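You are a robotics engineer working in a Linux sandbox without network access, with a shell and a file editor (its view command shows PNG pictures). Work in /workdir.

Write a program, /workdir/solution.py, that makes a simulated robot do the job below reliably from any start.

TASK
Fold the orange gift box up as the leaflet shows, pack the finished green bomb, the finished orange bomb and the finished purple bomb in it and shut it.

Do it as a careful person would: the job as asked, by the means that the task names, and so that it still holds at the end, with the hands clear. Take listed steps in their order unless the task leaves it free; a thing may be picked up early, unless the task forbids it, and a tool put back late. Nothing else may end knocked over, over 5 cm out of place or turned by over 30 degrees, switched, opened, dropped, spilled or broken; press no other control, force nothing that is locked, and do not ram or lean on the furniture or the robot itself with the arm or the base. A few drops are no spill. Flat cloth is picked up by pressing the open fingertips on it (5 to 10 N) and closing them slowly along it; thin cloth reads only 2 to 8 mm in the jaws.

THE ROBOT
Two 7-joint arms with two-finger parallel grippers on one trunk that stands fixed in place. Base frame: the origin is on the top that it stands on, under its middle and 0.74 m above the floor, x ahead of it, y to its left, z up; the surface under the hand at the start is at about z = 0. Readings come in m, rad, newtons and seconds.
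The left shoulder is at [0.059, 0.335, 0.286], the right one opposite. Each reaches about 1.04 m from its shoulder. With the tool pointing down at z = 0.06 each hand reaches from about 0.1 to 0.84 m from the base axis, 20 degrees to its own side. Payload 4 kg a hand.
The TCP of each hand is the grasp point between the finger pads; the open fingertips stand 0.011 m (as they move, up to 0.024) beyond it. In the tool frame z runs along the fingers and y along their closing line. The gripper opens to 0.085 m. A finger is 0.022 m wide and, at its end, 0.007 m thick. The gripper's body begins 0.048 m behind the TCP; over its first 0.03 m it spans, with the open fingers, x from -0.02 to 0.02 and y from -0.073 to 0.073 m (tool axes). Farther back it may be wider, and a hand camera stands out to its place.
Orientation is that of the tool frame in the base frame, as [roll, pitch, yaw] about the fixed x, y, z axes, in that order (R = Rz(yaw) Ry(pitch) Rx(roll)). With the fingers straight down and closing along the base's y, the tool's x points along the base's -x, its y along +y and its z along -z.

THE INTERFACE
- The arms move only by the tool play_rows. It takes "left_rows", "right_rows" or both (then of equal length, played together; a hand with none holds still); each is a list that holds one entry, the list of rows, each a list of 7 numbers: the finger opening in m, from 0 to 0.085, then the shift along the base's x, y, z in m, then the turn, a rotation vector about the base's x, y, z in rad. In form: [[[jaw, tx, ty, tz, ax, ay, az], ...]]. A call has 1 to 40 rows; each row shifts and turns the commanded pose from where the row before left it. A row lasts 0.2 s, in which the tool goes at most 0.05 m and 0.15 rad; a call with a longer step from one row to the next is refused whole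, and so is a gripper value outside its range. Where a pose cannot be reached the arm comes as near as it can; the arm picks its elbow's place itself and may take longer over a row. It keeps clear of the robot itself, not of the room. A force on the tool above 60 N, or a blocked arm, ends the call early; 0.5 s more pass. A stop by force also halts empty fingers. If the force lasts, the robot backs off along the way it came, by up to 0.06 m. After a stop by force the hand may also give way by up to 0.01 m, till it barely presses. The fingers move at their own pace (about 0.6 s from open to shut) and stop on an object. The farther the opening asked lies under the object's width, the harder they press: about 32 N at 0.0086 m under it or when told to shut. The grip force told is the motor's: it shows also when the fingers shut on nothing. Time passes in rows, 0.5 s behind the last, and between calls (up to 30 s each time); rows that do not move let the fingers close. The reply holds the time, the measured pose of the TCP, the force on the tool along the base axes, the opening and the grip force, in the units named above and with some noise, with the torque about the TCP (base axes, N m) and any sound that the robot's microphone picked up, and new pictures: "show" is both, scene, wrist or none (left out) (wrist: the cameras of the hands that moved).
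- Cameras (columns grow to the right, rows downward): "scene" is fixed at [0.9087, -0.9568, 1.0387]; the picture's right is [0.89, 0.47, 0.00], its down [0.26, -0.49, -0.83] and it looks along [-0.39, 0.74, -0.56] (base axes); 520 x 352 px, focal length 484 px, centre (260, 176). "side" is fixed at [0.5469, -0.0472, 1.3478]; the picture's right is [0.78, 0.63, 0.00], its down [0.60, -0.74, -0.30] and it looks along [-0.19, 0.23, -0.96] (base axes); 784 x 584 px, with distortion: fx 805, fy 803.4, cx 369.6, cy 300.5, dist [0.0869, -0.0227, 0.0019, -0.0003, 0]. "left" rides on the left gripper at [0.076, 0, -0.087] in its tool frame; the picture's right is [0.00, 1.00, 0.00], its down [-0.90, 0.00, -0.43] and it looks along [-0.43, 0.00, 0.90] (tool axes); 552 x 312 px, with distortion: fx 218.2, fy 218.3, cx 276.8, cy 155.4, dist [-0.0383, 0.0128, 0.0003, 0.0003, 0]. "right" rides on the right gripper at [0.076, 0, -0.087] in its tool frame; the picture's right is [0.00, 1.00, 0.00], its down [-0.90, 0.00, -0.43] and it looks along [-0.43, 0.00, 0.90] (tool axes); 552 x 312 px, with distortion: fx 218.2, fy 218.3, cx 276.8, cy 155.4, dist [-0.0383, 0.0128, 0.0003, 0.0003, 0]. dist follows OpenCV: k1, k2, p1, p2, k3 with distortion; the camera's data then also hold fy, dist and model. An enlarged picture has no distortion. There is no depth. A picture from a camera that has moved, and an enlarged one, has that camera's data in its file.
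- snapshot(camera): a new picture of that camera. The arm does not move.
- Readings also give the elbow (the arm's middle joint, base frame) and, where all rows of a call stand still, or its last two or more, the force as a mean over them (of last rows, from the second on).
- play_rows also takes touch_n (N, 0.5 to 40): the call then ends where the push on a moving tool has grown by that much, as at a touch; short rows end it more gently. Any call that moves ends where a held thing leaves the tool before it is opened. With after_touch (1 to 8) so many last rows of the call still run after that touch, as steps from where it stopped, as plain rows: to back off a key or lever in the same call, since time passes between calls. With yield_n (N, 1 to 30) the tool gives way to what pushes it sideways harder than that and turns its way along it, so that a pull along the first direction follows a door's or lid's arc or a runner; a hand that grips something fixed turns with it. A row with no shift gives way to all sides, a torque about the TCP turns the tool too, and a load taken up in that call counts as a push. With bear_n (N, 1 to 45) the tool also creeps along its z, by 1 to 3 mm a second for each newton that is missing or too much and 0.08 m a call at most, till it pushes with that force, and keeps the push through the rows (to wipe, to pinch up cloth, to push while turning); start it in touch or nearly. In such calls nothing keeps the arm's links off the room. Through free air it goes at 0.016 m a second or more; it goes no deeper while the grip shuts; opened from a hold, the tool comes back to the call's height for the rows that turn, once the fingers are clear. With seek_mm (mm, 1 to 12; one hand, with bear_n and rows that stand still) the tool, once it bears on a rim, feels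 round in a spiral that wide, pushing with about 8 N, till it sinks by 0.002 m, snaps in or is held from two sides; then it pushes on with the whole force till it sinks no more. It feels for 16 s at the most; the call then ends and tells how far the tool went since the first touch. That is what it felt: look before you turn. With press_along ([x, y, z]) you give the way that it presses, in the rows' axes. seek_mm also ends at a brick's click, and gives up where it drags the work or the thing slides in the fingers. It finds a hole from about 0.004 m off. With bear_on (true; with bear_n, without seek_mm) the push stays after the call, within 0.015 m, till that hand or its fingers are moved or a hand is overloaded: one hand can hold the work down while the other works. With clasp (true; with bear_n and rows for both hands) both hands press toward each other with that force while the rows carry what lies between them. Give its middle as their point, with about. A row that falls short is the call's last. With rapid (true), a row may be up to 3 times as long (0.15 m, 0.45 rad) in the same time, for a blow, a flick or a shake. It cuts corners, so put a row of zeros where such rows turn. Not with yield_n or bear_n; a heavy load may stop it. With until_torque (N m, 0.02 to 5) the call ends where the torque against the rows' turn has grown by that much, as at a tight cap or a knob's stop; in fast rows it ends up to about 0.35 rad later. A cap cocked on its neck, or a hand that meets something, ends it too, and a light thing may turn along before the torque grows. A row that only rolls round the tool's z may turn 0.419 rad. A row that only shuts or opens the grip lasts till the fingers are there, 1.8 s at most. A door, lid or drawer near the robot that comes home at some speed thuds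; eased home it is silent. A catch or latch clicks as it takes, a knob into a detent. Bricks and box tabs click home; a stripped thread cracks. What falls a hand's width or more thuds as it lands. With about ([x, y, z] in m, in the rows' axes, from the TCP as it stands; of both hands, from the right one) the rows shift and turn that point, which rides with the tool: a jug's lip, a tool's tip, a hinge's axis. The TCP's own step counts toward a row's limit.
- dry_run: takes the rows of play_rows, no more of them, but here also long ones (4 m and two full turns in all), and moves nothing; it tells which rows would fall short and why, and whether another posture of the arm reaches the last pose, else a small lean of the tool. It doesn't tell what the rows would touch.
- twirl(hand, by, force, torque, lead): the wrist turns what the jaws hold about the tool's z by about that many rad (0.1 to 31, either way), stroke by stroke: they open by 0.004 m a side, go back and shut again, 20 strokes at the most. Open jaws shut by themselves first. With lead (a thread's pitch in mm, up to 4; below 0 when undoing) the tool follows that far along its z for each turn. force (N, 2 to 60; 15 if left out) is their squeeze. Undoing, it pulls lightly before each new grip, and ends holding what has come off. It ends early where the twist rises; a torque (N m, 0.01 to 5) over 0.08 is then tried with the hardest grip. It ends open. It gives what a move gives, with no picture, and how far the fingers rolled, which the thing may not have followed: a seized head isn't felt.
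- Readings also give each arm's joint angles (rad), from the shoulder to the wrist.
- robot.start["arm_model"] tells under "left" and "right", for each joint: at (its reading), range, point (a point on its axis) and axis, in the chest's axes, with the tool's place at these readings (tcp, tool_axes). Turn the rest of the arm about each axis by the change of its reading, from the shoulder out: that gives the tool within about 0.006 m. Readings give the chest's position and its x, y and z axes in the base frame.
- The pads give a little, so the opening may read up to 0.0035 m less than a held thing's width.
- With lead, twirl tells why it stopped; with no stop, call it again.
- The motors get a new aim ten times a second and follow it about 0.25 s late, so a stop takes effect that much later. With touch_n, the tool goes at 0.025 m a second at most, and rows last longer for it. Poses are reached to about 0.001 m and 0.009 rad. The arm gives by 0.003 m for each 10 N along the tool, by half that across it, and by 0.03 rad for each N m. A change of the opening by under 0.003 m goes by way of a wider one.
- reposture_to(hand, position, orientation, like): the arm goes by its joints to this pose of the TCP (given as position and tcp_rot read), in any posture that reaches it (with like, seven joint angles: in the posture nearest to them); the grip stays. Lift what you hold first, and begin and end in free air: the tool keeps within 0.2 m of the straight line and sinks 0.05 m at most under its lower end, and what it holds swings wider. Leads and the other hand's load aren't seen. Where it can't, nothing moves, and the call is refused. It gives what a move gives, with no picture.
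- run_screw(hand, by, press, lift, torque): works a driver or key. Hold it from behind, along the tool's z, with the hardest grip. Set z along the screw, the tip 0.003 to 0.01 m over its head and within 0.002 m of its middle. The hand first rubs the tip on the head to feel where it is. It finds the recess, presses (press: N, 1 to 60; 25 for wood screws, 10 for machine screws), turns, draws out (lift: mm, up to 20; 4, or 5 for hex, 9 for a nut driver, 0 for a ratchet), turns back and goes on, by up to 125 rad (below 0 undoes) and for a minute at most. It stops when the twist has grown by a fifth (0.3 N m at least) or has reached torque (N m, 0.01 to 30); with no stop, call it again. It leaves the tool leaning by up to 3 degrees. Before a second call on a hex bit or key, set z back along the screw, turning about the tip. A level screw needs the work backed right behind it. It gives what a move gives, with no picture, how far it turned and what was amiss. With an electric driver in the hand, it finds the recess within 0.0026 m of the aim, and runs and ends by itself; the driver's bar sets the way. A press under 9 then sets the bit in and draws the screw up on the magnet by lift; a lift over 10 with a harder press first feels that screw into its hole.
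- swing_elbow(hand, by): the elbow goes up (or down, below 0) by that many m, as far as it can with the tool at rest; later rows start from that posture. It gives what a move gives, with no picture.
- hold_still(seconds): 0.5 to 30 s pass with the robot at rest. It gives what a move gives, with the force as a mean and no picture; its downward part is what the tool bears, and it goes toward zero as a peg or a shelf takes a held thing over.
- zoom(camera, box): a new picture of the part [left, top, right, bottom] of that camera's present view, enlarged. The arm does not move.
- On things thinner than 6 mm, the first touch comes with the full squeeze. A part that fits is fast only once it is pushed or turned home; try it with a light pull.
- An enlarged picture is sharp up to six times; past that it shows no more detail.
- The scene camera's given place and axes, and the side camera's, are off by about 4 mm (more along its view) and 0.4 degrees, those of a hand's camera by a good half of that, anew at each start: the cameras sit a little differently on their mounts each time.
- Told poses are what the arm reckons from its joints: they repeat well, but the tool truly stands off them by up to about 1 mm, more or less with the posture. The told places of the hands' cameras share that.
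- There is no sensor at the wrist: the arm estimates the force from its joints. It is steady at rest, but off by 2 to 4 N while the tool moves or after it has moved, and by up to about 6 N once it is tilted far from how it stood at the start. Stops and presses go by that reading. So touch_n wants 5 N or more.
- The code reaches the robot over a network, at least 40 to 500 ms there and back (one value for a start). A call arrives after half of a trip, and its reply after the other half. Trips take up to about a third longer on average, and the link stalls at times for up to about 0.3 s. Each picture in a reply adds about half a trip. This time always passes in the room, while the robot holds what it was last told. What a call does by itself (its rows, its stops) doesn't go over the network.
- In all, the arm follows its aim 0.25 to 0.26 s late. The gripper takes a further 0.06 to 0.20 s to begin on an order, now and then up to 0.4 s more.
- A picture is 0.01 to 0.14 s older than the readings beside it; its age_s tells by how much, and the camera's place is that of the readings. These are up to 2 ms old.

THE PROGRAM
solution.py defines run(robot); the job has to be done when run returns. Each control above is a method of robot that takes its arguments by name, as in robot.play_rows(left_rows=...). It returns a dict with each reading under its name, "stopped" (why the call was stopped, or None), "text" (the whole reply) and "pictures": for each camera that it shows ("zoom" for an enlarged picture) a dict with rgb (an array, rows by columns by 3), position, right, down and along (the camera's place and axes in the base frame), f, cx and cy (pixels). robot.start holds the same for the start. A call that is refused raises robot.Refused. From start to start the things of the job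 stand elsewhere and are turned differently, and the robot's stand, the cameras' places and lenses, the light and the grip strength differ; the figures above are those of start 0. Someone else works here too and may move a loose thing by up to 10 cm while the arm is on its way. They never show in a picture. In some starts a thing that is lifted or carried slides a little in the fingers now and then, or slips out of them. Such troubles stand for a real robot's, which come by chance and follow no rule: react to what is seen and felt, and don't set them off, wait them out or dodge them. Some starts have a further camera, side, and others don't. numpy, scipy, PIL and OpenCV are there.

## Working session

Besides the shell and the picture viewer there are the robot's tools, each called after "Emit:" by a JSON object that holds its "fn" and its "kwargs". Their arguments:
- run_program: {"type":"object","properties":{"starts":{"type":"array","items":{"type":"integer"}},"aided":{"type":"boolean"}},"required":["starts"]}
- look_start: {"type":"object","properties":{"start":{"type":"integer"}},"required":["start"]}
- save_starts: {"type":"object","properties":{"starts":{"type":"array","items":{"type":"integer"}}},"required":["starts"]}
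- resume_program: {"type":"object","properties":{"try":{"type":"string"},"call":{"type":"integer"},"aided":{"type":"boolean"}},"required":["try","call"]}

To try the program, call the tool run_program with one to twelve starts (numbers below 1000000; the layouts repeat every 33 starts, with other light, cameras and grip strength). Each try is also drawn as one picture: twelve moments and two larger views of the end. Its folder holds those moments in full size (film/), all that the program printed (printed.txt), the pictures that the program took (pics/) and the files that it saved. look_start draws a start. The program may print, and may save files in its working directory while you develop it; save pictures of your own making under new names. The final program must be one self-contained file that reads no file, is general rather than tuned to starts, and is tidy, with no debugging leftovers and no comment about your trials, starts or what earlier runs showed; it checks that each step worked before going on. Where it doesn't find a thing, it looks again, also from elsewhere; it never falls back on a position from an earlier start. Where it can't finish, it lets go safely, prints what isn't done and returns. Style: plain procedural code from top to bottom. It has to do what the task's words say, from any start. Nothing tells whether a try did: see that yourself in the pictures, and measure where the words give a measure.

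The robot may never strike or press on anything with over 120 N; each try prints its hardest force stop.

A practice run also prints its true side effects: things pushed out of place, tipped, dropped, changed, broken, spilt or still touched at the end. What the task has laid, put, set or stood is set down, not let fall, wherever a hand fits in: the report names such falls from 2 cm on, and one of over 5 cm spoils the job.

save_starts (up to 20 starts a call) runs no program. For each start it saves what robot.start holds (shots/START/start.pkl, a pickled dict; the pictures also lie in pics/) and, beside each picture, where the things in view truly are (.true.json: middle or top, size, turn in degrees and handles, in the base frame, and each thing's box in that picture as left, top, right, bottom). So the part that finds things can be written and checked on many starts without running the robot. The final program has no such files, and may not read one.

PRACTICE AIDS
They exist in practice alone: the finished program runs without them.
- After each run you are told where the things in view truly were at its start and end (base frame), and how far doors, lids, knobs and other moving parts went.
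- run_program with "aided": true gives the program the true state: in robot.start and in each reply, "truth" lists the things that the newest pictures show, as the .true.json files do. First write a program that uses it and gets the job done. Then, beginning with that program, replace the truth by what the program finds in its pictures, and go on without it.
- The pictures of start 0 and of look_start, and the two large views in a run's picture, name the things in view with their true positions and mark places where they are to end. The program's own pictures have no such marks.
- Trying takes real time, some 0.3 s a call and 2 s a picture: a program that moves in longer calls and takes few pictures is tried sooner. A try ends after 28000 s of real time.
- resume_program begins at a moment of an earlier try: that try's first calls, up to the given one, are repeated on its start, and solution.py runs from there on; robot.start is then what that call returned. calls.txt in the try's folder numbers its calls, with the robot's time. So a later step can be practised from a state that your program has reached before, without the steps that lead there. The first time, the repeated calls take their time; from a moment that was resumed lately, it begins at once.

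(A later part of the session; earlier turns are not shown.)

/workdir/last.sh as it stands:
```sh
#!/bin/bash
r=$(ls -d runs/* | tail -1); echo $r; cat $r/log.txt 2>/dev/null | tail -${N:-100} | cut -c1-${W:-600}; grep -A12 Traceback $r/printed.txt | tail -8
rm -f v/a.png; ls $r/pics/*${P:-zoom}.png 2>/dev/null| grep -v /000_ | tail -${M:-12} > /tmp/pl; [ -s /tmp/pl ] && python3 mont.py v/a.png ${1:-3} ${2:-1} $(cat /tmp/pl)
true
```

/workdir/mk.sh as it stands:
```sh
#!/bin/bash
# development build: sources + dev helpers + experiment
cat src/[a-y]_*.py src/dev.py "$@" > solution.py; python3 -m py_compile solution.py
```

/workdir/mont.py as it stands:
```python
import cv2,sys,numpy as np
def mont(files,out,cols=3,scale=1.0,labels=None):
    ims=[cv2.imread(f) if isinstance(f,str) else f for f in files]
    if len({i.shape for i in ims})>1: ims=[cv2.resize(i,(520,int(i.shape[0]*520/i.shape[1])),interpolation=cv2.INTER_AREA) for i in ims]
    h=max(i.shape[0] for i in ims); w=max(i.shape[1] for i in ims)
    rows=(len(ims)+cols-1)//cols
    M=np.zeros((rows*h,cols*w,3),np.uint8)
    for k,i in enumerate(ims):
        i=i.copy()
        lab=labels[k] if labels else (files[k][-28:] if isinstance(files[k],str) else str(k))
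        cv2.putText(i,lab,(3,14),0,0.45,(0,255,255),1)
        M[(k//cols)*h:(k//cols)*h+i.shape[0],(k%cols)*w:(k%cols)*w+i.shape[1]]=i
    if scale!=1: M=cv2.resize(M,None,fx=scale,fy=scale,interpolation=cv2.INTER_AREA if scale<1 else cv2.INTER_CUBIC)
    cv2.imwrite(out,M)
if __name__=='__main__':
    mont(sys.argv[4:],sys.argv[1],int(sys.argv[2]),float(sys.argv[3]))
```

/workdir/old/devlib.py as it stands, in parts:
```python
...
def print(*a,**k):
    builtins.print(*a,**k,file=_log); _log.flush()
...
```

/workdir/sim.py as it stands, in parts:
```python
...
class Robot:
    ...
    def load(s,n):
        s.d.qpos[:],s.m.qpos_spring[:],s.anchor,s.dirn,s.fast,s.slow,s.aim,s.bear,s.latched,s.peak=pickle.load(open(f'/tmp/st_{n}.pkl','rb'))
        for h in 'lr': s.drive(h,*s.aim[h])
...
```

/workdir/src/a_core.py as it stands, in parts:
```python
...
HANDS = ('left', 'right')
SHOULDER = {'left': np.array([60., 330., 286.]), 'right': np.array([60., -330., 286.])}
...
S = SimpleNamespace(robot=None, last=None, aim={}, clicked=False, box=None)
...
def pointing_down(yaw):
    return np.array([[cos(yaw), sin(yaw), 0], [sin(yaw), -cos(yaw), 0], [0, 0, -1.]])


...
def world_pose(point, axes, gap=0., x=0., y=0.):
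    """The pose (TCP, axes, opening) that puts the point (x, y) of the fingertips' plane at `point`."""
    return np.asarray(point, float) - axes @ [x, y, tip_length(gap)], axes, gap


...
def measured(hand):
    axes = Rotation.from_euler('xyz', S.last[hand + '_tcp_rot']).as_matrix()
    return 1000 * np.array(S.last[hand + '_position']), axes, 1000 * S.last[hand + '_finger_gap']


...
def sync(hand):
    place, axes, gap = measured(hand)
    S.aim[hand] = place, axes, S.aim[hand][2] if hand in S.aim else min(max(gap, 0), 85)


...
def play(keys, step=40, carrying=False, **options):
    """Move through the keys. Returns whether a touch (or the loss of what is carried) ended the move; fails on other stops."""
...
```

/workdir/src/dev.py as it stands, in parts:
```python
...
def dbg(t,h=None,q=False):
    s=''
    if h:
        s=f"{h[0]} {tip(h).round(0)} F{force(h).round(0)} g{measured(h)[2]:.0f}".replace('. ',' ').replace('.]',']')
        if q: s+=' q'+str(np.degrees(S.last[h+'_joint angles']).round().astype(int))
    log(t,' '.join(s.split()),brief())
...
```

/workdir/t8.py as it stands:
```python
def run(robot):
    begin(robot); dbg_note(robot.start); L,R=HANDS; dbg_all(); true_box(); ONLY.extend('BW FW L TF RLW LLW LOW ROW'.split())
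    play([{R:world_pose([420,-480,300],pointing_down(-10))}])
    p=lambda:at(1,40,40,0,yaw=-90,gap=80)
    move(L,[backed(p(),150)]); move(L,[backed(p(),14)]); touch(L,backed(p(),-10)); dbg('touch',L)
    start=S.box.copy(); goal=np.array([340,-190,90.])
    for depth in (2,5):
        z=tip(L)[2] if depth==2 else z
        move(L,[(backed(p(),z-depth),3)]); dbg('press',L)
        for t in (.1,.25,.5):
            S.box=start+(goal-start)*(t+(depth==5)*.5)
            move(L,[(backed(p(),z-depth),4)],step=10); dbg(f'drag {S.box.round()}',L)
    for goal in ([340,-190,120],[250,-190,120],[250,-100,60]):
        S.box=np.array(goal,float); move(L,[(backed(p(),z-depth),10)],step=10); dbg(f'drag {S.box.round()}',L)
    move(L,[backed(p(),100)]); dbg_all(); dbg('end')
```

Emit:
{"fn": "run_program", "kwargs": {"starts": [2], "aided": true}}

```text
start 2: the program crashed; ended at 3 s after 2 calls; force stops 0; side effects: none; picture: runs/046_start2/film.png
truly, at the start (base frame, m): orange gift box middle [0.229, -0.287, 0.001], turned 95.0 degrees; finished green bomb middle [0.176, 0.159, 0.038], turned -68.0 degrees; orange gift box inside top [0.225, -0.287, 0.003], turned 95.0 degrees; finished orange bomb middle [0.264, 0.177, 0.038], turned -90.0 degrees; finished purple bomb middle [0.352, 0.196, 0.038], turned -73.0 degrees; orange gift box left front ear middle [0.323, -0.406, 0.001], turned to -0.0 degrees (shut 90.0, open 0.0); gift board middle [0.264, 0.177, 0.006], turned -78.0 degrees; orange gift box front wall middle [0.314, -0.28, 0.001], turned to 0.0 degrees (shut 90.0, open 0.0); orange gift box left outer wall middle [0.24, -0.428, 0.001], turned to -0.0 degrees (shut 90.0, open 0.0); orange gift box left wall top middle [0.243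, -0.465, 0.001], turned to -0.0 degrees (shut 90.0, open 0.0); orange gift box right front ear middle [0.302, -0.154, 0.001], turned to -0.0 degrees (shut 90.0, open 0.0); orange gift box right inner wall middle [0.212, -0.073, 0.001], turned to -0.0 degrees (shut 90.0, open 0.0); orange gift box left inner wall middle [0.246, -0.501, 0.001], turned to -0.0 degrees (shut 90.0, open 0.0); orange gift box right wall top middle [0.214, -0.109, 0.001], turned to -0.0 degrees (shut 90.0, open 0.0); orange gift box left back ear middle [0.155, -0.42, 0.001], turned to 0.0 degrees (shut 90.0, open 0.0); orange gift box right outer wall middle [0.217, -0.146, 0.001], turned to -0.0 degrees (shut 90.0, open 0.0)
truly, at the end (base frame, m): orange gift box middle [0.229, -0.287, 0.001], turned 95.0 degrees; finished green bomb middle [0.176, 0.159, 0.038], turned -68.0 degrees; orange gift box inside top [0.225, -0.287, 0.003], turned 95.0 degrees; finished orange bomb middle [0.264, 0.177, 0.038], turned -90.0 degrees; finished purple bomb middle [0.352, 0.196, 0.038], turned -73.0 degrees; orange gift box left front ear middle [0.323, -0.406, 0.001], turned to -0.0 degrees (shut 90.0, open 0.0); gift board middle [0.264, 0.177, 0.006], turned -78.0 degrees; orange gift box front wall middle [0.314, -0.28, 0.001], turned to 0.0 degrees (shut 90.0, open 0.0); orange gift box left outer wall middle [0.24, -0.428, 0.001], turned to -0.0 degrees (shut 90.0, open 0.0); orange gift box left wall top middle [0.243, -0.465, 0.001], turned to -0.0 degrees (shut 90.0, open 0.0); orange gift box left inner wall middle [0.246, -0.501, 0.001], turned to -0.0 degrees (shut 90.0, open 0.0); orange gift box right inner wall middle [0.212, -0.073, 0.001], turned to -0.0 degrees (shut 90.0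, open 0.0); orange gift box right wall top middle [0.214, -0.109, 0.001], turned to -0.0 degrees (shut 90.0, open 0.0); orange gift box right front ear middle [0.302, -0.154, 0.001], turned to -0.0 degrees (shut 90.0, open 0.0); orange gift box left back ear middle [0.155, -0.42, 0.001], turned to 0.0 degrees (shut 90.0, open 0.0); orange gift box right outer wall middle [0.217, -0.146, 0.001], turned to -0.0 degrees (shut 90.0, open 0.0)
truly, parts that move: orange gift box left front ear turns from 90 (shut) to 0 (open) degrees: -0 at the start, -0 to -0 on the way, -0 at the end; orange gift box front wall turns from 90 (shut) to 0 (open) degrees: 0 at the start, 0 to 0 on the way, 0 at the end; orange gift box left outer wall turns from 90 (shut) to 0 (open) degrees: -0 at the start, -0 to -0 on the way, -0 at the end; orange gift box left wall top turns from 90 (shut) to 0 (open) degrees: -0 at the start, -0 to -0 on the way, -0 at the end; orange gift box right front ear turns from 90 (shut) to 0 (open) degrees: -0 at the start, -0 to -0 on the way, -0 at the end; orange gift box right inner wall turns from 90 (shut) to 0 (open) degrees: -0 at the start, -0 to -0 on the way, -0 at the end; orange gift box left inner wall turns from 90 (shut) to 0 (open) degrees: -0 at the start, -0 to -0 on the way, -0 at the end; orange gift box right wall top turns from 90 (shut) to 0 (open) degrees: -0 at the start, -0 to -0 on the way, -0 at the end
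Traceback (most recent call last):
  File "solution.py", line 489, in run
    play([{R:world_pose([420,-480,300],pointing_down(-10))}])
    ~~~~^^^^^^^^^^^^^^^^^^^^^^^^^^^^^^^^^^^^^^^^^^^^^^^^^^^^^
  File "solution.py", line 161, in play
    raise Failed(why)
<run_path>.Failed: a pose is out of reach
```

```bash
cd /workdir; ./last.sh
```

```text
runs/046_start2
  STOP a pose is out of reach right hand out of reach, approached as far as the arm can: row 8 (row 8: joint 6, 7 at its end (1 is at the shoulder); short by 0.006 m and 0.14 rad)
  File "solution.py", line 489, in run
    play([{R:world_pose([420,-480,300],pointing_down(-10))}])
    ~~~~^^^^^^^^^^^^^^^^^^^^^^^^^^^^^^^^^^^^^^^^^^^^^^^^^^^^^
  File "solution.py", line 161, in play
    raise Failed(why)
<run_path>.Failed: a pose is out of reach
```

```bash
cd /workdir; python3 - <<'E'
import pickle,numpy as np
for s in range(33):
    st=pickle.load(open(f'/workdir/shots/{s}/start.pkl','rb'))
    print(s,*[' '.join(str(v) for v in [*np.round(1000*np.array(st[h+'_position'])).astype(int),'y',round(np.degrees(st[h+'_tcp_rot'][2])),'q',*np.degrees(st[h+'_joint angles']).round().astype(int)])+' |' for h in('left','right')])
E
head -c 1500 runs/045_start7/calls.txt; grep -h " q\[" runs/0[23]*/log.txt | cut -c1-110 | tail -12
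```

```text
0 396 509 340 y 180 q -6 10 28 91 -5 81 -147 | 372 60 245 y 180 q 52 29 1 80 -1 71 129 |
1 494 342 250 y 180 q 44 35 76 94 -35 78 -144 | 452 -85 323 y 180 q 20 22 -18 77 7 82 142 |
2 365 91 335 y -180 q 23 12 -18 89 4 80 138 | 420 -345 334 y 180 q 117 -38 78 96 37 93 140 |
3 476 261 308 y -180 q -30 27 -61 86 23 81 148 | 437 -143 322 y -180 q -3 20 -42 85 13 80 141 |
4 419 189 274 y 180 q -9 17 -39 97 11 70 147 | 476 -262 270 y -180 q -27 27 -55 91 22 74 149 |
5 419 556 331 y 180 q -11 16 30 84 -8 81 -140 | 373 52 299 y 180 q 52 26 3 74 -1 80 130 |
6 471 272 344 y -180 q -34 25 -65 82 23 87 150 | 429 -165 281 y -180 q -8 20 -44 93 15 73 141 |
7 449 103 306 y -180 q 9 23 -32 81 12 79 139 | 406 -216 275 y 180 q -32 23 -69 100 22 73 138 |
8 444 119 256 y 180 q 7 23 -31 90 12 70 140 | 470 -272 277 y 180 q -39 39 -82 91 39 84 134 |
9 425 176 280 y 180 q -4 17 -35 95 10 71 147 | 426 -173 285 y 180 q -11 19 -46 94 14 73 142 |
10 465 282 314 y 180 q -37 26 -67 88 25 82 149 | 439 -136 298 y 180 q 0 21 -39 87 13 77 140 |
11 448 105 255 y -180 q 10 25 -30 89 13 70 138 | 457 -295 254 y 180 q -44 43 -87 97 43 83 131 |
12 483 249 262 y -180 q -11 22 -31 91 12 70 158 | 488 -240 286 y 180 q -27 31 -62 86 27 79 143 |
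13 431 560 280 y 180 q -13 20 27 89 -9 73 -139 | 376 -20 342 y -180 q 45 18 0 78 0 84 136 |
14 393 238 337 y -180 q -45 19 -80 94 19 83 143 | 438 -142 270 y -180 q 1 21 -35 92 13 71 141 |
15 540 50 315 y -180 q 19 37 -25 55 15 90 141 | 355 -292 342 y -180 q 112 -32 67 103 30 91 132 |
16 486 416 304 y -180 q 32 28 69 87 -26 83 -142 | 453 -81 302 y -180 q 16 24 -25 79 10 79 139 |
17 415 198 310 y 180 q -4 12 -30 94 6 75 153 | 501 -208 273 y 180 q -18 32 -55 84 27 78 141 |
18 535 -95 252 y -180 q 37 51 -16 38 12 92 133 | 477 -583 272 y 180 q -12 27 30 80 -14 76 -137 |
19 493 228 297 y 180 q -21 28 -55 83 23 80 146 | 494 -226 253 y -180 q -21 32 -56 89 27 74 142 |
20 440 511 295 y 180 q -1 17 33 90 -10 75 -144 | 376 12 320 y 180 q 47 22 0 77 0 81 133 |
21 419 575 336 y 180 q -15 18 27 81 -8 83 -138 | 376 27 289 y -180 q 50 24 2 80 -1 77 133 |
22 478 260 258 y -180 q -33 34 -69 92 32 76 139 | 446 -111 295 y -180 q 7 23 -33 84 12 76 139 |
23 207 782 270 y -180 q -54 25 27 83 -12 74 -97 | 375 31 336 y -180 q 50 23 2 72 -1 85 132 |
24 393 239 326 y -180 q -45 32 -95 96 32 88 127 | 443 -125 285 y 180 q 3 22 -36 87 14 75 139 |
25 459 292 259 y 180 q -36 26 -60 96 24 71 151 | 444 -119 266 y -180 q 5 24 -35 89 14 72 138 |
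26 498 563 252 y -180 q -9 30 31 81 -15 74 -139 | 373 47 252 y -180 q 50 27 0 81 0 72 130 |
27 434 152 242 y -180 q -2 23 -38 96 15 66 140 | 470 -274 289 y 180 q -39 38 -82 90 38 85 135 |
28 498 219 308 y -180 q -23 33 -64 80 29 85 140 | 439 -139 324 y 180 q 0 20 -39 84 12 81 141 |
29 507 369 310 y 180 q 28 24 51 83 -18 81 -157 | 446 -112 288 y 180 q 7 23 -33 85 12 75 139 |
30 373 -49 250 y 180 q 48 28 -4 81 2 71 128 | 420 -599 265 y -180 q -24 21 19 89 -7 71 -136 |
31 389 246 303 y 180 q -47 29 -91 100 30 82 131 | 367 -83 327 y 180 q 25 13 -18 89 4 79 137 |
32 405 415 290 y -180 q 42 14 70 103 -14 73 -149 | 377 -5 286 y 180 q 45 21 -1 84 0 75 134 |
1 5.2 s play_rows
2 8.7 s play_rows
3 9.9 s play_rows
4 11.5 s play_rows
5 13.3 s play_rows
6 14.4 s play_rows
7 16.6 s play_rows
8 20.0 s play_rows
9 21.6 s play_rows
10 27.5 s play_rows
11 30.7 s play_rows
12 35.5 s play_rows
13 37.8 s play_rows
14 39.0 s play_rows
15 39.7 s play_rows
16 39.8 s snapshot
17 44.5 s play_rows
18 45.9 s play_rows
19 47.6 s play_rows
20 49.4 s play_rows
21 57.9 s play_rows
22 59.6 s play_rows
23 63.2 s play_rows
24 68.2 s play_rows
25 70.7 s play_rows
26 93.3 s hold_still
27 98.8 s play_rows
28 98.9 s snapshot
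29 107.5 s play_rows
30 110.0 s play_rows
31 132.6 s hold_still
32 134.9 s play_rows
33 135.0 s snapshot
34 135.1 s zoom
35 137.4 s play_rows
36 138.8 s play_rows
37 139.5 s play_rows
38 143.8 s play_rows
39 145.4 s play_rows
40 146.7 s play_rows
41 148.8 s play_rows
42 151.1 s play_rows
43 151.1 s snapshot
44 156.3 s play_rows
45 162.8 s hold_still
46 164.9 s play_rows
47 170.1 s play_rows
48 176.7 s hold_still
49 178.8 s play_rows
50 178.8 s zoom
51 180.0 s play_rows
52 180.8 s play_rows
53 181.7 s play_rows
54 183.5 s play_rows
55 185.0 s play_rows
56 186.2 s play_rows
57 188.1 s play_rows
58 189.9 s play_rows
59 189.9 s snapshot
60 195.1 s play_rows
61 201.7 s hold_still
62 203.8 s play_rows
63 209.7 s play_rows
64 216.2 s hold_still
65 218.9 s play_rows
66 219.0 s zoom
67 219.1 s snapshot
68 219.2 s snapshot
69 228.5 s play_rows
70 233.1 s play_rows
71 236.2 s play_rows
72 236.3 s snapshot
73 236.4 s zoom
74 237.6 s play_rows
75 238.3hold r [-174 -1 6] F[ 1 1 40] g81 q[-37 41 -8 129 -35 28 -26] [344 -187 91] BW=20 FW=19
out l [ 201 -109 49] F[-0 -1 1] g0 q[-18 63 -45 99 -17 37 10] [343 -187 91] BW=90 FW=90 LBE=-15 LFE=-16 LIW=2 
hold r [-29 0 5] F[-2 6 32] g78 q[ 7 41 -14 118 9 36 -26] [343 -187 91] BW=90 FW=90 LBE=-15 LFE=-16 RBE=-15 RF
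hold r [-174 -0 6] F[ 1 3 40] g80 q[-36 41 -8 129 -35 28 -26] [344 -187 91] BW=19 FW=19
out l [ 200 -110 49] F[1 1 1] g0 q[-18 63 -45 99 -17 37 10] [342 -188 91] BW=97 FW=95 LBE=-34 LFE=-34 LIW=2 LW
hold r [-178 -1 5] F[ 2 2 41] g81 q[-36 41 -7 129 -35 29 -25] [344 -187 91] BW=20 FW=18
out l [ 200 -110 50] F[ 1 -1 2] g0 q[-18 63 -45 99 -17 37 11] [343 -188 91] BW=90 FW=91 LBE=-13 LFE=-19 LIW=2 
start r [-103 -9 109] F[-0 -0 -0] g26 q[ 1 16 -6 127 3 38 -9] [348 -192 91] BW=90 FW=91 LBE=90 LFE=90 LIW=92 L
start l [40 -7 22] F[ 0 -1 6] g16 q[ 43 56 -15 72 -3 59 -51] [348 -192 91] BW=90 FW=91 LBE=90 LFE=90 LIW=92 LO
up r [-42 -24 96] F[-0 1 0] g16 q[ 4 30 -9 109 -3 56 -9] [348 -192 91] BW=90 FW=91 LBE=90 LFE=90 LIW=92 LOW=90
touch r [-42 -19 79] F[-1 1 0] g16 q[ 4 31 -9 111 -3 53 -9] [348 -192 91] BW=90 FW=91 LBE=90 LFE=90 LIW=92 LOW
bent r [-43 130 136] F[-0 3 9] g2 q[-17 28 -24 121 -8 66 -96] [352 -193 91] BW=86 FW=91 L=-51 LLW=99 RLW=98 TF
```

```bash
cd /workdir; cat >> src/a_core.py <<'E'


def arm(side):
    """The hand on that side of the box."""
    return HANDS[0 if side > 0 else 1]


def go_home():
    """Bring each hand in front of its shoulder, with the elbow up and the wrist in the middle of its range."""
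    for hand in sorted(HANDS, key=lambda hand: abs(measured(hand)[0][1] - SHOULDER[hand][1])):
        S.last = S.robot.reposture_to(hand=hand, position=[0.38, SHOULDER[hand][1] / 1000, 0.32], orientation=[np.pi, 0., 0.],
                                      like=[0., 0.1, 0., 1.65, 0., 1.4, 0.])
        sync(hand)
E
python3 - <<'E'
s=open('/workdir/t8.py').read()
s=s.replace("    play([{R:world_pose([420,-480,300],pointing_down(-10))}])\n","    go_home(); dbg('home',L,1); dbg('home',R,1); play([{R:world_pose([380,-480,300],pointing_down(-10))}])\n")
open('/workdir/t8.py','w').write(s)
E
./mk.sh t8.py
```

```text
(no output)
```

Emit:
{"fn": "run_program", "kwargs": {"starts": [2,10,15], "aided": true}}

```text
start 2: the program ran to its end; ended at 50 s after 21 calls; force stops 0; side effects: none; picture: runs/047_start2/film.png
truly, at the start (base frame, m): orange gift box middle [0.229, -0.287, 0.001], turned 95.0 degrees; finished green bomb middle [0.176, 0.159, 0.038], turned -68.0 degrees; orange gift box inside top [0.225, -0.287, 0.003], turned 95.0 degrees; finished orange bomb middle [0.264, 0.177, 0.038], turned -90.0 degrees; finished purple bomb middle [0.352, 0.196, 0.038], turned -73.0 degrees; orange gift box left front ear middle [0.323, -0.406, 0.001], turned to -0.0 degrees (shut 90.0, open 0.0); gift board middle [0.264, 0.177, 0.006], turned -78.0 degrees; orange gift box front wall middle [0.314, -0.28, 0.001], turned to 0.0 degrees (shut 90.0, open 0.0); orange gift box left outer wall middle [0.24, -0.428, 0.001], turned to -0.0 degrees (shut 90.0, open 0.0); orange gift box left wall top middle [0.243, -0.465, 0.001], turned to -0.0 degrees (shut 90.0, open 0.0); orange gift box right front ear middle [0.302, -0.154, 0.001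], turned to -0.0 degrees (shut 90.0, open 0.0); orange gift box right inner wall middle [0.212, -0.073, 0.001], turned to -0.0 degrees (shut 90.0, open 0.0); orange gift box left inner wall middle [0.246, -0.501, 0.001], turned to -0.0 degrees (shut 90.0, open 0.0); orange gift box right wall top middle [0.214, -0.109, 0.001], turned to -0.0 degrees (shut 90.0, open 0.0); orange gift box left back ear middle [0.155, -0.42, 0.001], turned to 0.0 degrees (shut 90.0, open 0.0); orange gift box right outer wall middle [0.217, -0.146, 0.001], turned to -0.0 degrees (shut 90.0, open 0.0)
truly, at the end (base frame, m): orange gift box middle [0.229, -0.186, 0.001], turned 85.0 degrees; finished green bomb middle [0.176, 0.159, 0.038], turned -68.0 degrees; orange gift box inside top [0.225, -0.186, 0.003], turned 85.0 degrees; finished orange bomb middle [0.264, 0.177, 0.038], turned -90.0 degrees; finished purple bomb middle [0.352, 0.196, 0.038], turned -73.0 degrees; orange gift box right outer wall middle [0.241, -0.045, 0.001], turned to 0.0 degrees (shut 90.0, open 0.0); orange gift box right wall top middle [0.245, -0.008, 0.001], turned to -0.2 degrees (shut 90.0, open 0.0); orange gift box right inner wall middle [0.248, 0.028, 0.001], turned to 0.2 degrees (shut 90.0, open 0.0); orange gift box right back ear middle [0.156, -0.052, 0.001], turned to 0.1 degrees (shut 90.0, open 0.0); orange gift box right front ear middle [0.324, -0.067, 0.001], turned to 0.0 degrees (shut 90.0, open 0.0); orange gift box back wall middle [0.143, -0.178, 0.001], turned to 0.0 degrees (shut 90.0, open 0.0); orange gift box right lid wing middle [0.071, -0.049, 0.001], turned to 0.1 degrees (shut 90.0, open 0.0); orange gift box front wall middle [0.314, -0.194, 0.001], turned to 0.1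 degrees (shut 90.0, open 0.0); orange gift box lid middle [0.06, -0.171, 0.001], turned to 0.0 degrees (shut 90.0, open 0.0); gift board middle [0.264, 0.177, 0.006], turned -78.0 degrees; orange gift box left back ear middle [0.134, -0.305, 0.001], turned to 0.3 degrees (shut 90.0, open 0.0)
truly, parts that move: orange gift box left front ear turns from 90 (shut) to 0 (open) degrees: -0 at the start, -0 to -0 on the way, -0 at the end; orange gift box front wall turns from 90 (shut) to 0 (open) degrees: 0 at the start, 0 to 0.1 on the way, 0.1 at the end; orange gift box left outer wall turns from 90 (shut) to 0 (open) degrees: -0 at the start, -0 to -0 on the way, 0 at the end; orange gift box left wall top turns from 90 (shut) to 0 (open) degrees: -0 at the start, -0 to -0 on the way, -0 at the end; orange gift box right front ear turns from 90 (shut) to 0 (open) degrees: -0 at the start, -0 to -0 on the way, 0 at the end; orange gift box right inner wall turns from 90 (shut) to 0 (open) degrees: -0 at the start, -0 to 0.2 on the way, 0.2 at the end; orange gift box left inner wall turns from 90 (shut) to 0 (open) degrees: -0 at the start, -0 to -0 on the way, -0 at the end; orange gift box right wall top turns from 90 (shut) to 0 (open) degrees: -0 at the start, -0.2 to 0.1 on the way, -0.2 at the end

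start 10: the program ran to its end; ended at 49 s after 21 calls; force stops 0; side effects: none; picture: runs/047_start10/film.png
truly, at the start (base frame, m): orange gift box middle [0.182, -0.135, 0.001], turned 119.0 degrees; finished green bomb middle [0.196, 0.302, 0.038], turned -166.0 degrees; orange gift box inside top [0.178, -0.137, 0.003], turned 119.0 degrees; finished orange bomb middle [0.202, 0.212, 0.038], turned 172.0 degrees; finished purple bomb middle [0.207, 0.122, 0.038], turned -171.0 degrees; orange gift box left front ear middle [0.317, -0.204, 0.001], turned to -0.0 degrees (shut 90.0, open 0.0); orange gift box front wall middle [0.256, -0.093, 0.001], turned to 0.0 degrees (shut 90.0, open 0.0); orange gift box left outer wall middle [0.251, -0.258, 0.001], turned to -0.0 degrees (shut 90.0, open 0.0); orange gift box left wall top middle [0.269, -0.29, 0.001], turned to -0.0 degrees (shut 90.0, open 0.0); orange gift box left inner wall middle [0.287, -0.322, 0.001], turned to -0.0 degrees (shut 90.0, open 0.0); gift board middle [0.202, 0.212, 0.006], turned -176.0 degrees; orange gift box right front ear middle [0.193, 0.017, 0.001], turned to -0.0 degrees (shut 90.0, open 0.0); orange gift box left back ear middle [0.171, -0.286, 0.001], turned to 0.0 degrees (shut 90.0, open 0.0); orange gift box back wall middle [0.107, -0.176, 0.001], turned to -0.0 degrees (shut 90.0, open 0.0)
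truly, at the end (base frame, m): orange gift box middle [0.216, -0.109, 0.001], turned 130.0 degrees; orange gift box inside top [0.213, -0.111, 0.003], turned 130.0 degrees; finished orange bomb middle [0.203, 0.213, 0.038], turned 172.0 degrees; finished purple bomb middle [0.209, 0.124, 0.038], turned -171.0 degrees; orange gift box front wall middle [0.282, -0.054, 0.001], turned to 0.0 degrees (shut 90.0, open 0.0); orange gift box right front ear middle [0.2, 0.043, 0.001], turned to 0.2 degrees (shut 90.0, open 0.0); orange gift box right outer wall middle [0.126, 0.0, 0.001], turned to 0.0 degrees (shut 90.0, open 0.0); orange gift box back wall middle [0.15, -0.163, 0.001], turned to 0.0 degrees (shut 90.0, open 0.0); orange gift box right wall top middle [0.102, 0.029, 0.001], turned to 0.0 degrees (shut 90.0, open 0.0); orange gift box right back ear middle [0.07, -0.064, 0.001], turned to 0.0 degrees (shut 90.0, open 0.0); orange gift box left front ear middle [0.361, -0.153, 0.001], turned to 0.1 degrees (shut 90.0, open 0.0); orange gift box right inner wall middle [0.079, 0.057, 0.001], turned to 0.0 degrees (shut 90.0, open 0.0); orange gift box left outer wall middle [0.306, -0.218, 0.001], turned to 0.0 degrees (shut 90.0, open 0.0); orange gift box left back ear middle [0.232, -0.26, 0.001], turned to 0.1 degrees (shut 90.0, open 0.0); orange gift box left wall top middle [0.33, -0.246, 0.001], turned to -0.0 degrees (shut 90.0, open 0.0); orange gift box lid middle [0.085, -0.217, 0.001], turned to -0.0 degrees (shut 90.0, open 0.0)
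truly, parts that move: orange gift box left front ear turns from 90 (shut) to 0 (open) degrees: -0 at the start, -0 to 0.1 on the way, 0.1 at the end; orange gift box front wall turns from 90 (shut) to 0 (open) degrees: 0 at the start, 0 to 0.2 on the way, 0 at the end; orange gift box left outer wall turns from 90 (shut) to 0 (open) degrees: -0 at the start, -0 to 0.1 on the way, 0 at the end; orange gift box left wall top turns from 90 (shut) to 0 (open) degrees: -0 at the start, -0 to -0 on the way, -0 at the end; orange gift box left inner wall turns from 90 (shut) to 0 (open) degrees: -0 at the start, -0 to -0 on the way, -0 at the end; orange gift box right front ear turns from 90 (shut) to 0 (open) degrees: -0 at the start, -0 to 0.2 on the way, 0.2 at the end; orange gift box left back ear turns from 90 (shut) to 0 (open) degrees: 0 at the start, 0 to 0.1 on the way, 0.1 at the end; orange gift box back wall turns from 90 (shut) to 0 (open) degrees: -0 at the start, -0 to -0 on the way, 0 at the end

start 15: the program ran to its end; ended at 46 s after 20 calls; force stops 0; side effects: none; picture: runs/047_start15/film.png
truly, at the start (base frame, m): orange gift box middle [0.275, -0.306, 0.001], turned 68.0 degrees; finished green bomb middle [0.204, 0.135, 0.038], turned 81.0 degrees; orange gift box inside top [0.271, -0.304, 0.003], turned 68.0 degrees; finished orange bomb middle [0.119, 0.164, 0.038], turned 59.0 degrees; finished purple bomb middle [0.034, 0.193, 0.038], turned 76.0 degrees; orange gift box front wall middle [0.354, -0.338, 0.001], turned to 0.0 degrees (shut 90.0, open 0.0); orange gift box right front ear middle [0.401, -0.22, 0.001], turned to -0.0 degrees (shut 90.0, open 0.0); orange gift box right outer wall middle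 [0.329, -0.175, 0.001], turned to -0.0 degrees (shut 90.0, open 0.0); orange gift box right wall top middle [0.343, -0.14, 0.001], turned to -0.0 degrees (shut 90.0, open 0.0); orange gift box back wall middle [0.196, -0.273, 0.001], turned to -0.0 degrees (shut 90.0, open 0.0); orange gift box left front ear middle [0.304, -0.455, 0.001], turned to -0.0 degrees (shut 90.0, open 0.0); orange gift box right back ear middle [0.245, -0.156, 0.001], turned to 0.0 degrees (shut 90.0, open 0.0); orange gift box right inner wall middle [0.357, -0.107, 0.001], turned to -0.0 degrees (shut 90.0, open 0.0); orange gift box left outer wall middle [0.221, -0.437, 0.001], turned to -0.0 degrees (shut 90.0, open 0.0); orange gift box left back ear middle [0.149, -0.391, 0.001], turned to 0.0 degrees (shut 90.0, open 0.0); orange gift box left wall top middle [0.207, -0.471, 0.001], turned to -0.0 degrees (shut 90.0, open 0.0)
truly, at the end (base frame, m): orange gift box middle [0.197, -0.215, 0.001], turned 58.0 degrees; finished green bomb middle [0.204, 0.135, 0.038], turned 81.0 degrees; orange gift box inside top [0.194, -0.213, 0.003], turned 58.0 degrees; finished orange bomb middle [0.119, 0.164, 0.038], turned 59.0 degrees; finished purple bomb middle [0.034, 0.193, 0.038], turned 76.0 degrees; orange gift box right back ear middle [0.194, -0.063, 0.001], turned to 0.0 degrees (shut 90.0, open 0.0); orange gift box right wall top middle [0.292, -0.064, 0.001], turned to 0.0 degrees (shut 90.0, open 0.0); orange gift box right outer wall middle [0.273, -0.095, 0.001], turned to -0.0 degrees (shut 90.0, open 0.0); orange gift box right inner wall middle [0.311, -0.033, 0.001], turned to -0.0 degrees (shut 90.0, open 0.0); orange gift box right lid wing middle [0.119, -0.021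, 0.001], turned to 0.1 degrees (shut 90.0, open 0.0); orange gift box right front ear middle [0.336, -0.152, 0.001], turned to 0.1 degrees (shut 90.0, open 0.0); orange gift box back wall middle [0.125, -0.17, 0.001], turned to 0.0 degrees (shut 90.0, open 0.0); orange gift box lid middle [0.054, -0.125, 0.001], turned to 0.0 degrees (shut 90.0, open 0.0); orange gift box front wall middle [0.27, -0.261, 0.001], turned to 0.1 degrees (shut 90.0, open 0.0); gift board middle [0.119, 0.164, 0.006], turned 71.0 degrees; orange gift box tuck flap middle [-0.015, -0.082, 0.001], turned to 0.0 degrees (shut 90.0, open 0.0)
truly, parts that move: orange gift box front wall turns from 90 (shut) to 0 (open) degrees: 0 at the start, 0 to 0.1 on the way, 0.1 at the end; orange gift box right front ear turns from 90 (shut) to 0 (open) degrees: -0 at the start, -0 to 0.1 on the way, 0.1 at the end; orange gift box right outer wall turns from 90 (shut) to 0 (open) degrees: -0 at the start, -0 to -0 on the way, -0 at the end; orange gift box right wall top turns from 90 (shut) to 0 (open) degrees: -0 at the start, -0 to 0.2 on the way, 0 at the end; orange gift box back wall turns from 90 (shut) to 0 (open) degrees: -0 at the start, -0 to -0 on the way, 0 at the end; orange gift box left front ear turns from 90 (shut) to 0 (open) degrees: -0 at the start, -0 to -0 on the way, -0 at the end; orange gift box right back ear turns from 90 (shut) to 0 (open) degrees: 0 at the start, -0.1 to 0 on the way, 0 at the end; orange gift box right inner wall turns from 90 (shut) to 0 (open) degrees: -0 at the start, -0 to -0 on the way, -0 at the end
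```

```bash
cd /workdir; for r in $(ls -d runs/* | tail -3); do ls -ld --time-style=full-iso $r; cat $r/log.txt; done
```

```text
drwxr-xr-x 4 agent agent 4096 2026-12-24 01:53:56.236107149 +0000 runs/047_start10
home l [ 310 -399 310] F[-1 0 -1] g85 q[ -9 3 -9 102 0 76 0] [182 -135 119] 
home r [-266 -78 310] F[ 0 -2 -0] g85 q[ -6 2 -6 102 0 76 0] [182 -135 119] 
touch l [40 41 4] F[1 0 1] g81 [182 -135 119] 
press l [40 41 4] F[0 3 4] g81 [182 -135 119] 
drag [ 198. -140.  116.] l [41 40 4] F[1 3 5] g81 [191 -135 118] 
drag [ 222. -149.  112.] l [41 40 4] F[1 3 6] g81 [205 -135 118] 
drag [ 261. -162.  104.] l [41 40 4] F[1 3 6] g81 [227 -135 123] 
press l [40 40 4] F[2 3 9] g82 [227 -135 123] 
drag [ 277. -168.  102.] l [40 42 4] F[2 7 9] g82 [239 -137 125] 
drag [ 300. -176.   97.] l [40 41 3] F[ 1 5 10] g83 [257 -139 128] 
drag [ 340. -190.   90.] l [40 42 3] F[0 5 6] g83 [284 -144 132] 
drag [ 340. -190.  120.] l [40 37 3] F[ 2 -1 6] g83 [272 -158 138] 
drag [ 250. -190.  120.] l [39 37 3] F[-1 -2 6] g82 [210 -168 138] 
drag [ 250. -100.   60.] l [38 38 4] F[-4 -1 8] g82 [216 -109 130] 
  STOP stopped in row 3 (left hand): the held thing left the tool; the commanded pose is now the measured one 
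end  [216 -109 130] 
drwxr-xr-x 4 agent agent 4096 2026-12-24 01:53:52.588106995 +0000 runs/047_start15
home l [629 141 310] F[-2 -1 0] g85 q[ 2 2 2 102 0 76 1] [275 -306 68] 
home r [ 17 -106 310] F[-1 0 -1] g85 q[ 12 2 13 103 -1 76 1] [275 -306 68] 
touch l [40 39 4] F[-1 -0 0] g85 [275 -306 68] 
press l [41 40 3] F[-2 0 2] g81 [275 -305 68] 
drag [ 282. -294.   70.] l [41 40 3] F[-2 1 -1] g81 [276 -303 68] 
drag [ 291. -277.   74.] l [41 40 3] F[-3 1 0] g81 [277 -301 68] 
drag [ 308. -248.   79.] l [41 40 3] F[-1 2 0] g81 [278 -299 68] 
press l [40 40 3] F[-0 2 5] g81 [278 -299 68] 
drag [ 314. -236.   81.] l [38 40 3] F[-4 -0 5] g80 [281 -296 69] 
drag [ 324. -219.   84.] l [39 40 3] F[-3 2 6] g80 [288 -288 70] 
drag [ 340. -190.   90.] l [39 40 3] F[-4 3 4] g80 [301 -275 72] 
drag [ 340. -190.  120.] l [40 37 3] F[ 0 -1 7] g80 [311 -287 83] 
drag [ 250. -190.  120.] l [39 37 2] F[-1 -1 6] g80 [257 -292 89] 
drag [ 250. -100.   60.] l [39 39 2] F[-4 -1 7] g80 [197 -217 58] 
end  [197 -215 58] 
drwxr-xr-x 4 agent agent 4096 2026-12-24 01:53:57.424107199 +0000 runs/047_start2
home l [ 602 -205 310] F[-1 -1 2] g85 q[ 5 2 6 102 0 76 1] [229 -287 95] 
home r [ -56 -147 310] F[-0 -0 1] g85 q[ 12 2 13 102 0 76 1] [229 -287 95] 
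touch l [39 41 3] F[-0 0 3] g80 [229 -287 95] 
press l [39 40 3] F[-1 1 4] g81 [229 -287 95] 
drag [ 240. -277.   94.] l [40 41 3] F[-1 1 5] g81 [236 -282 94] 
drag [ 257. -263.   94.] l [39 41 3] F[-1 2 5] g81 [247 -276 94] 
drag [ 284. -238.   92.] l [40 41 3] F[-1 2 4] g81 [265 -265 93] 
press l [40 41 3] F[-1 3 8] g82 [265 -264 93] 
drag [ 296. -229.   92.] l [39 41 3] F[-2 3 8] g82 [274 -260 93] 
drag [ 312. -214.   91.] l [38 41 3] F[-3 4 9] g82 [287 -252 93] 
drag [ 340. -190.   90.] l [38 40 3] F[-3 3 8] g82 [309 -238 92] 
drag [ 340. -190.  120.] l [40 36 3] F[ 0 -2 9] g83 [309 -247 99] 
drag [ 250. -190.  120.] l [38 35 2] F[-2 -2 8] g82 [251 -256 102] 
drag [ 250. -100.   60.] l [40 38 3] F[-3 -1 9] g83 [229 -186 85] 
  STOP stopped in row 3 (left hand): the held thing left the tool; the commanded pose is now the measured one 
end  [229 -186 85] 
```

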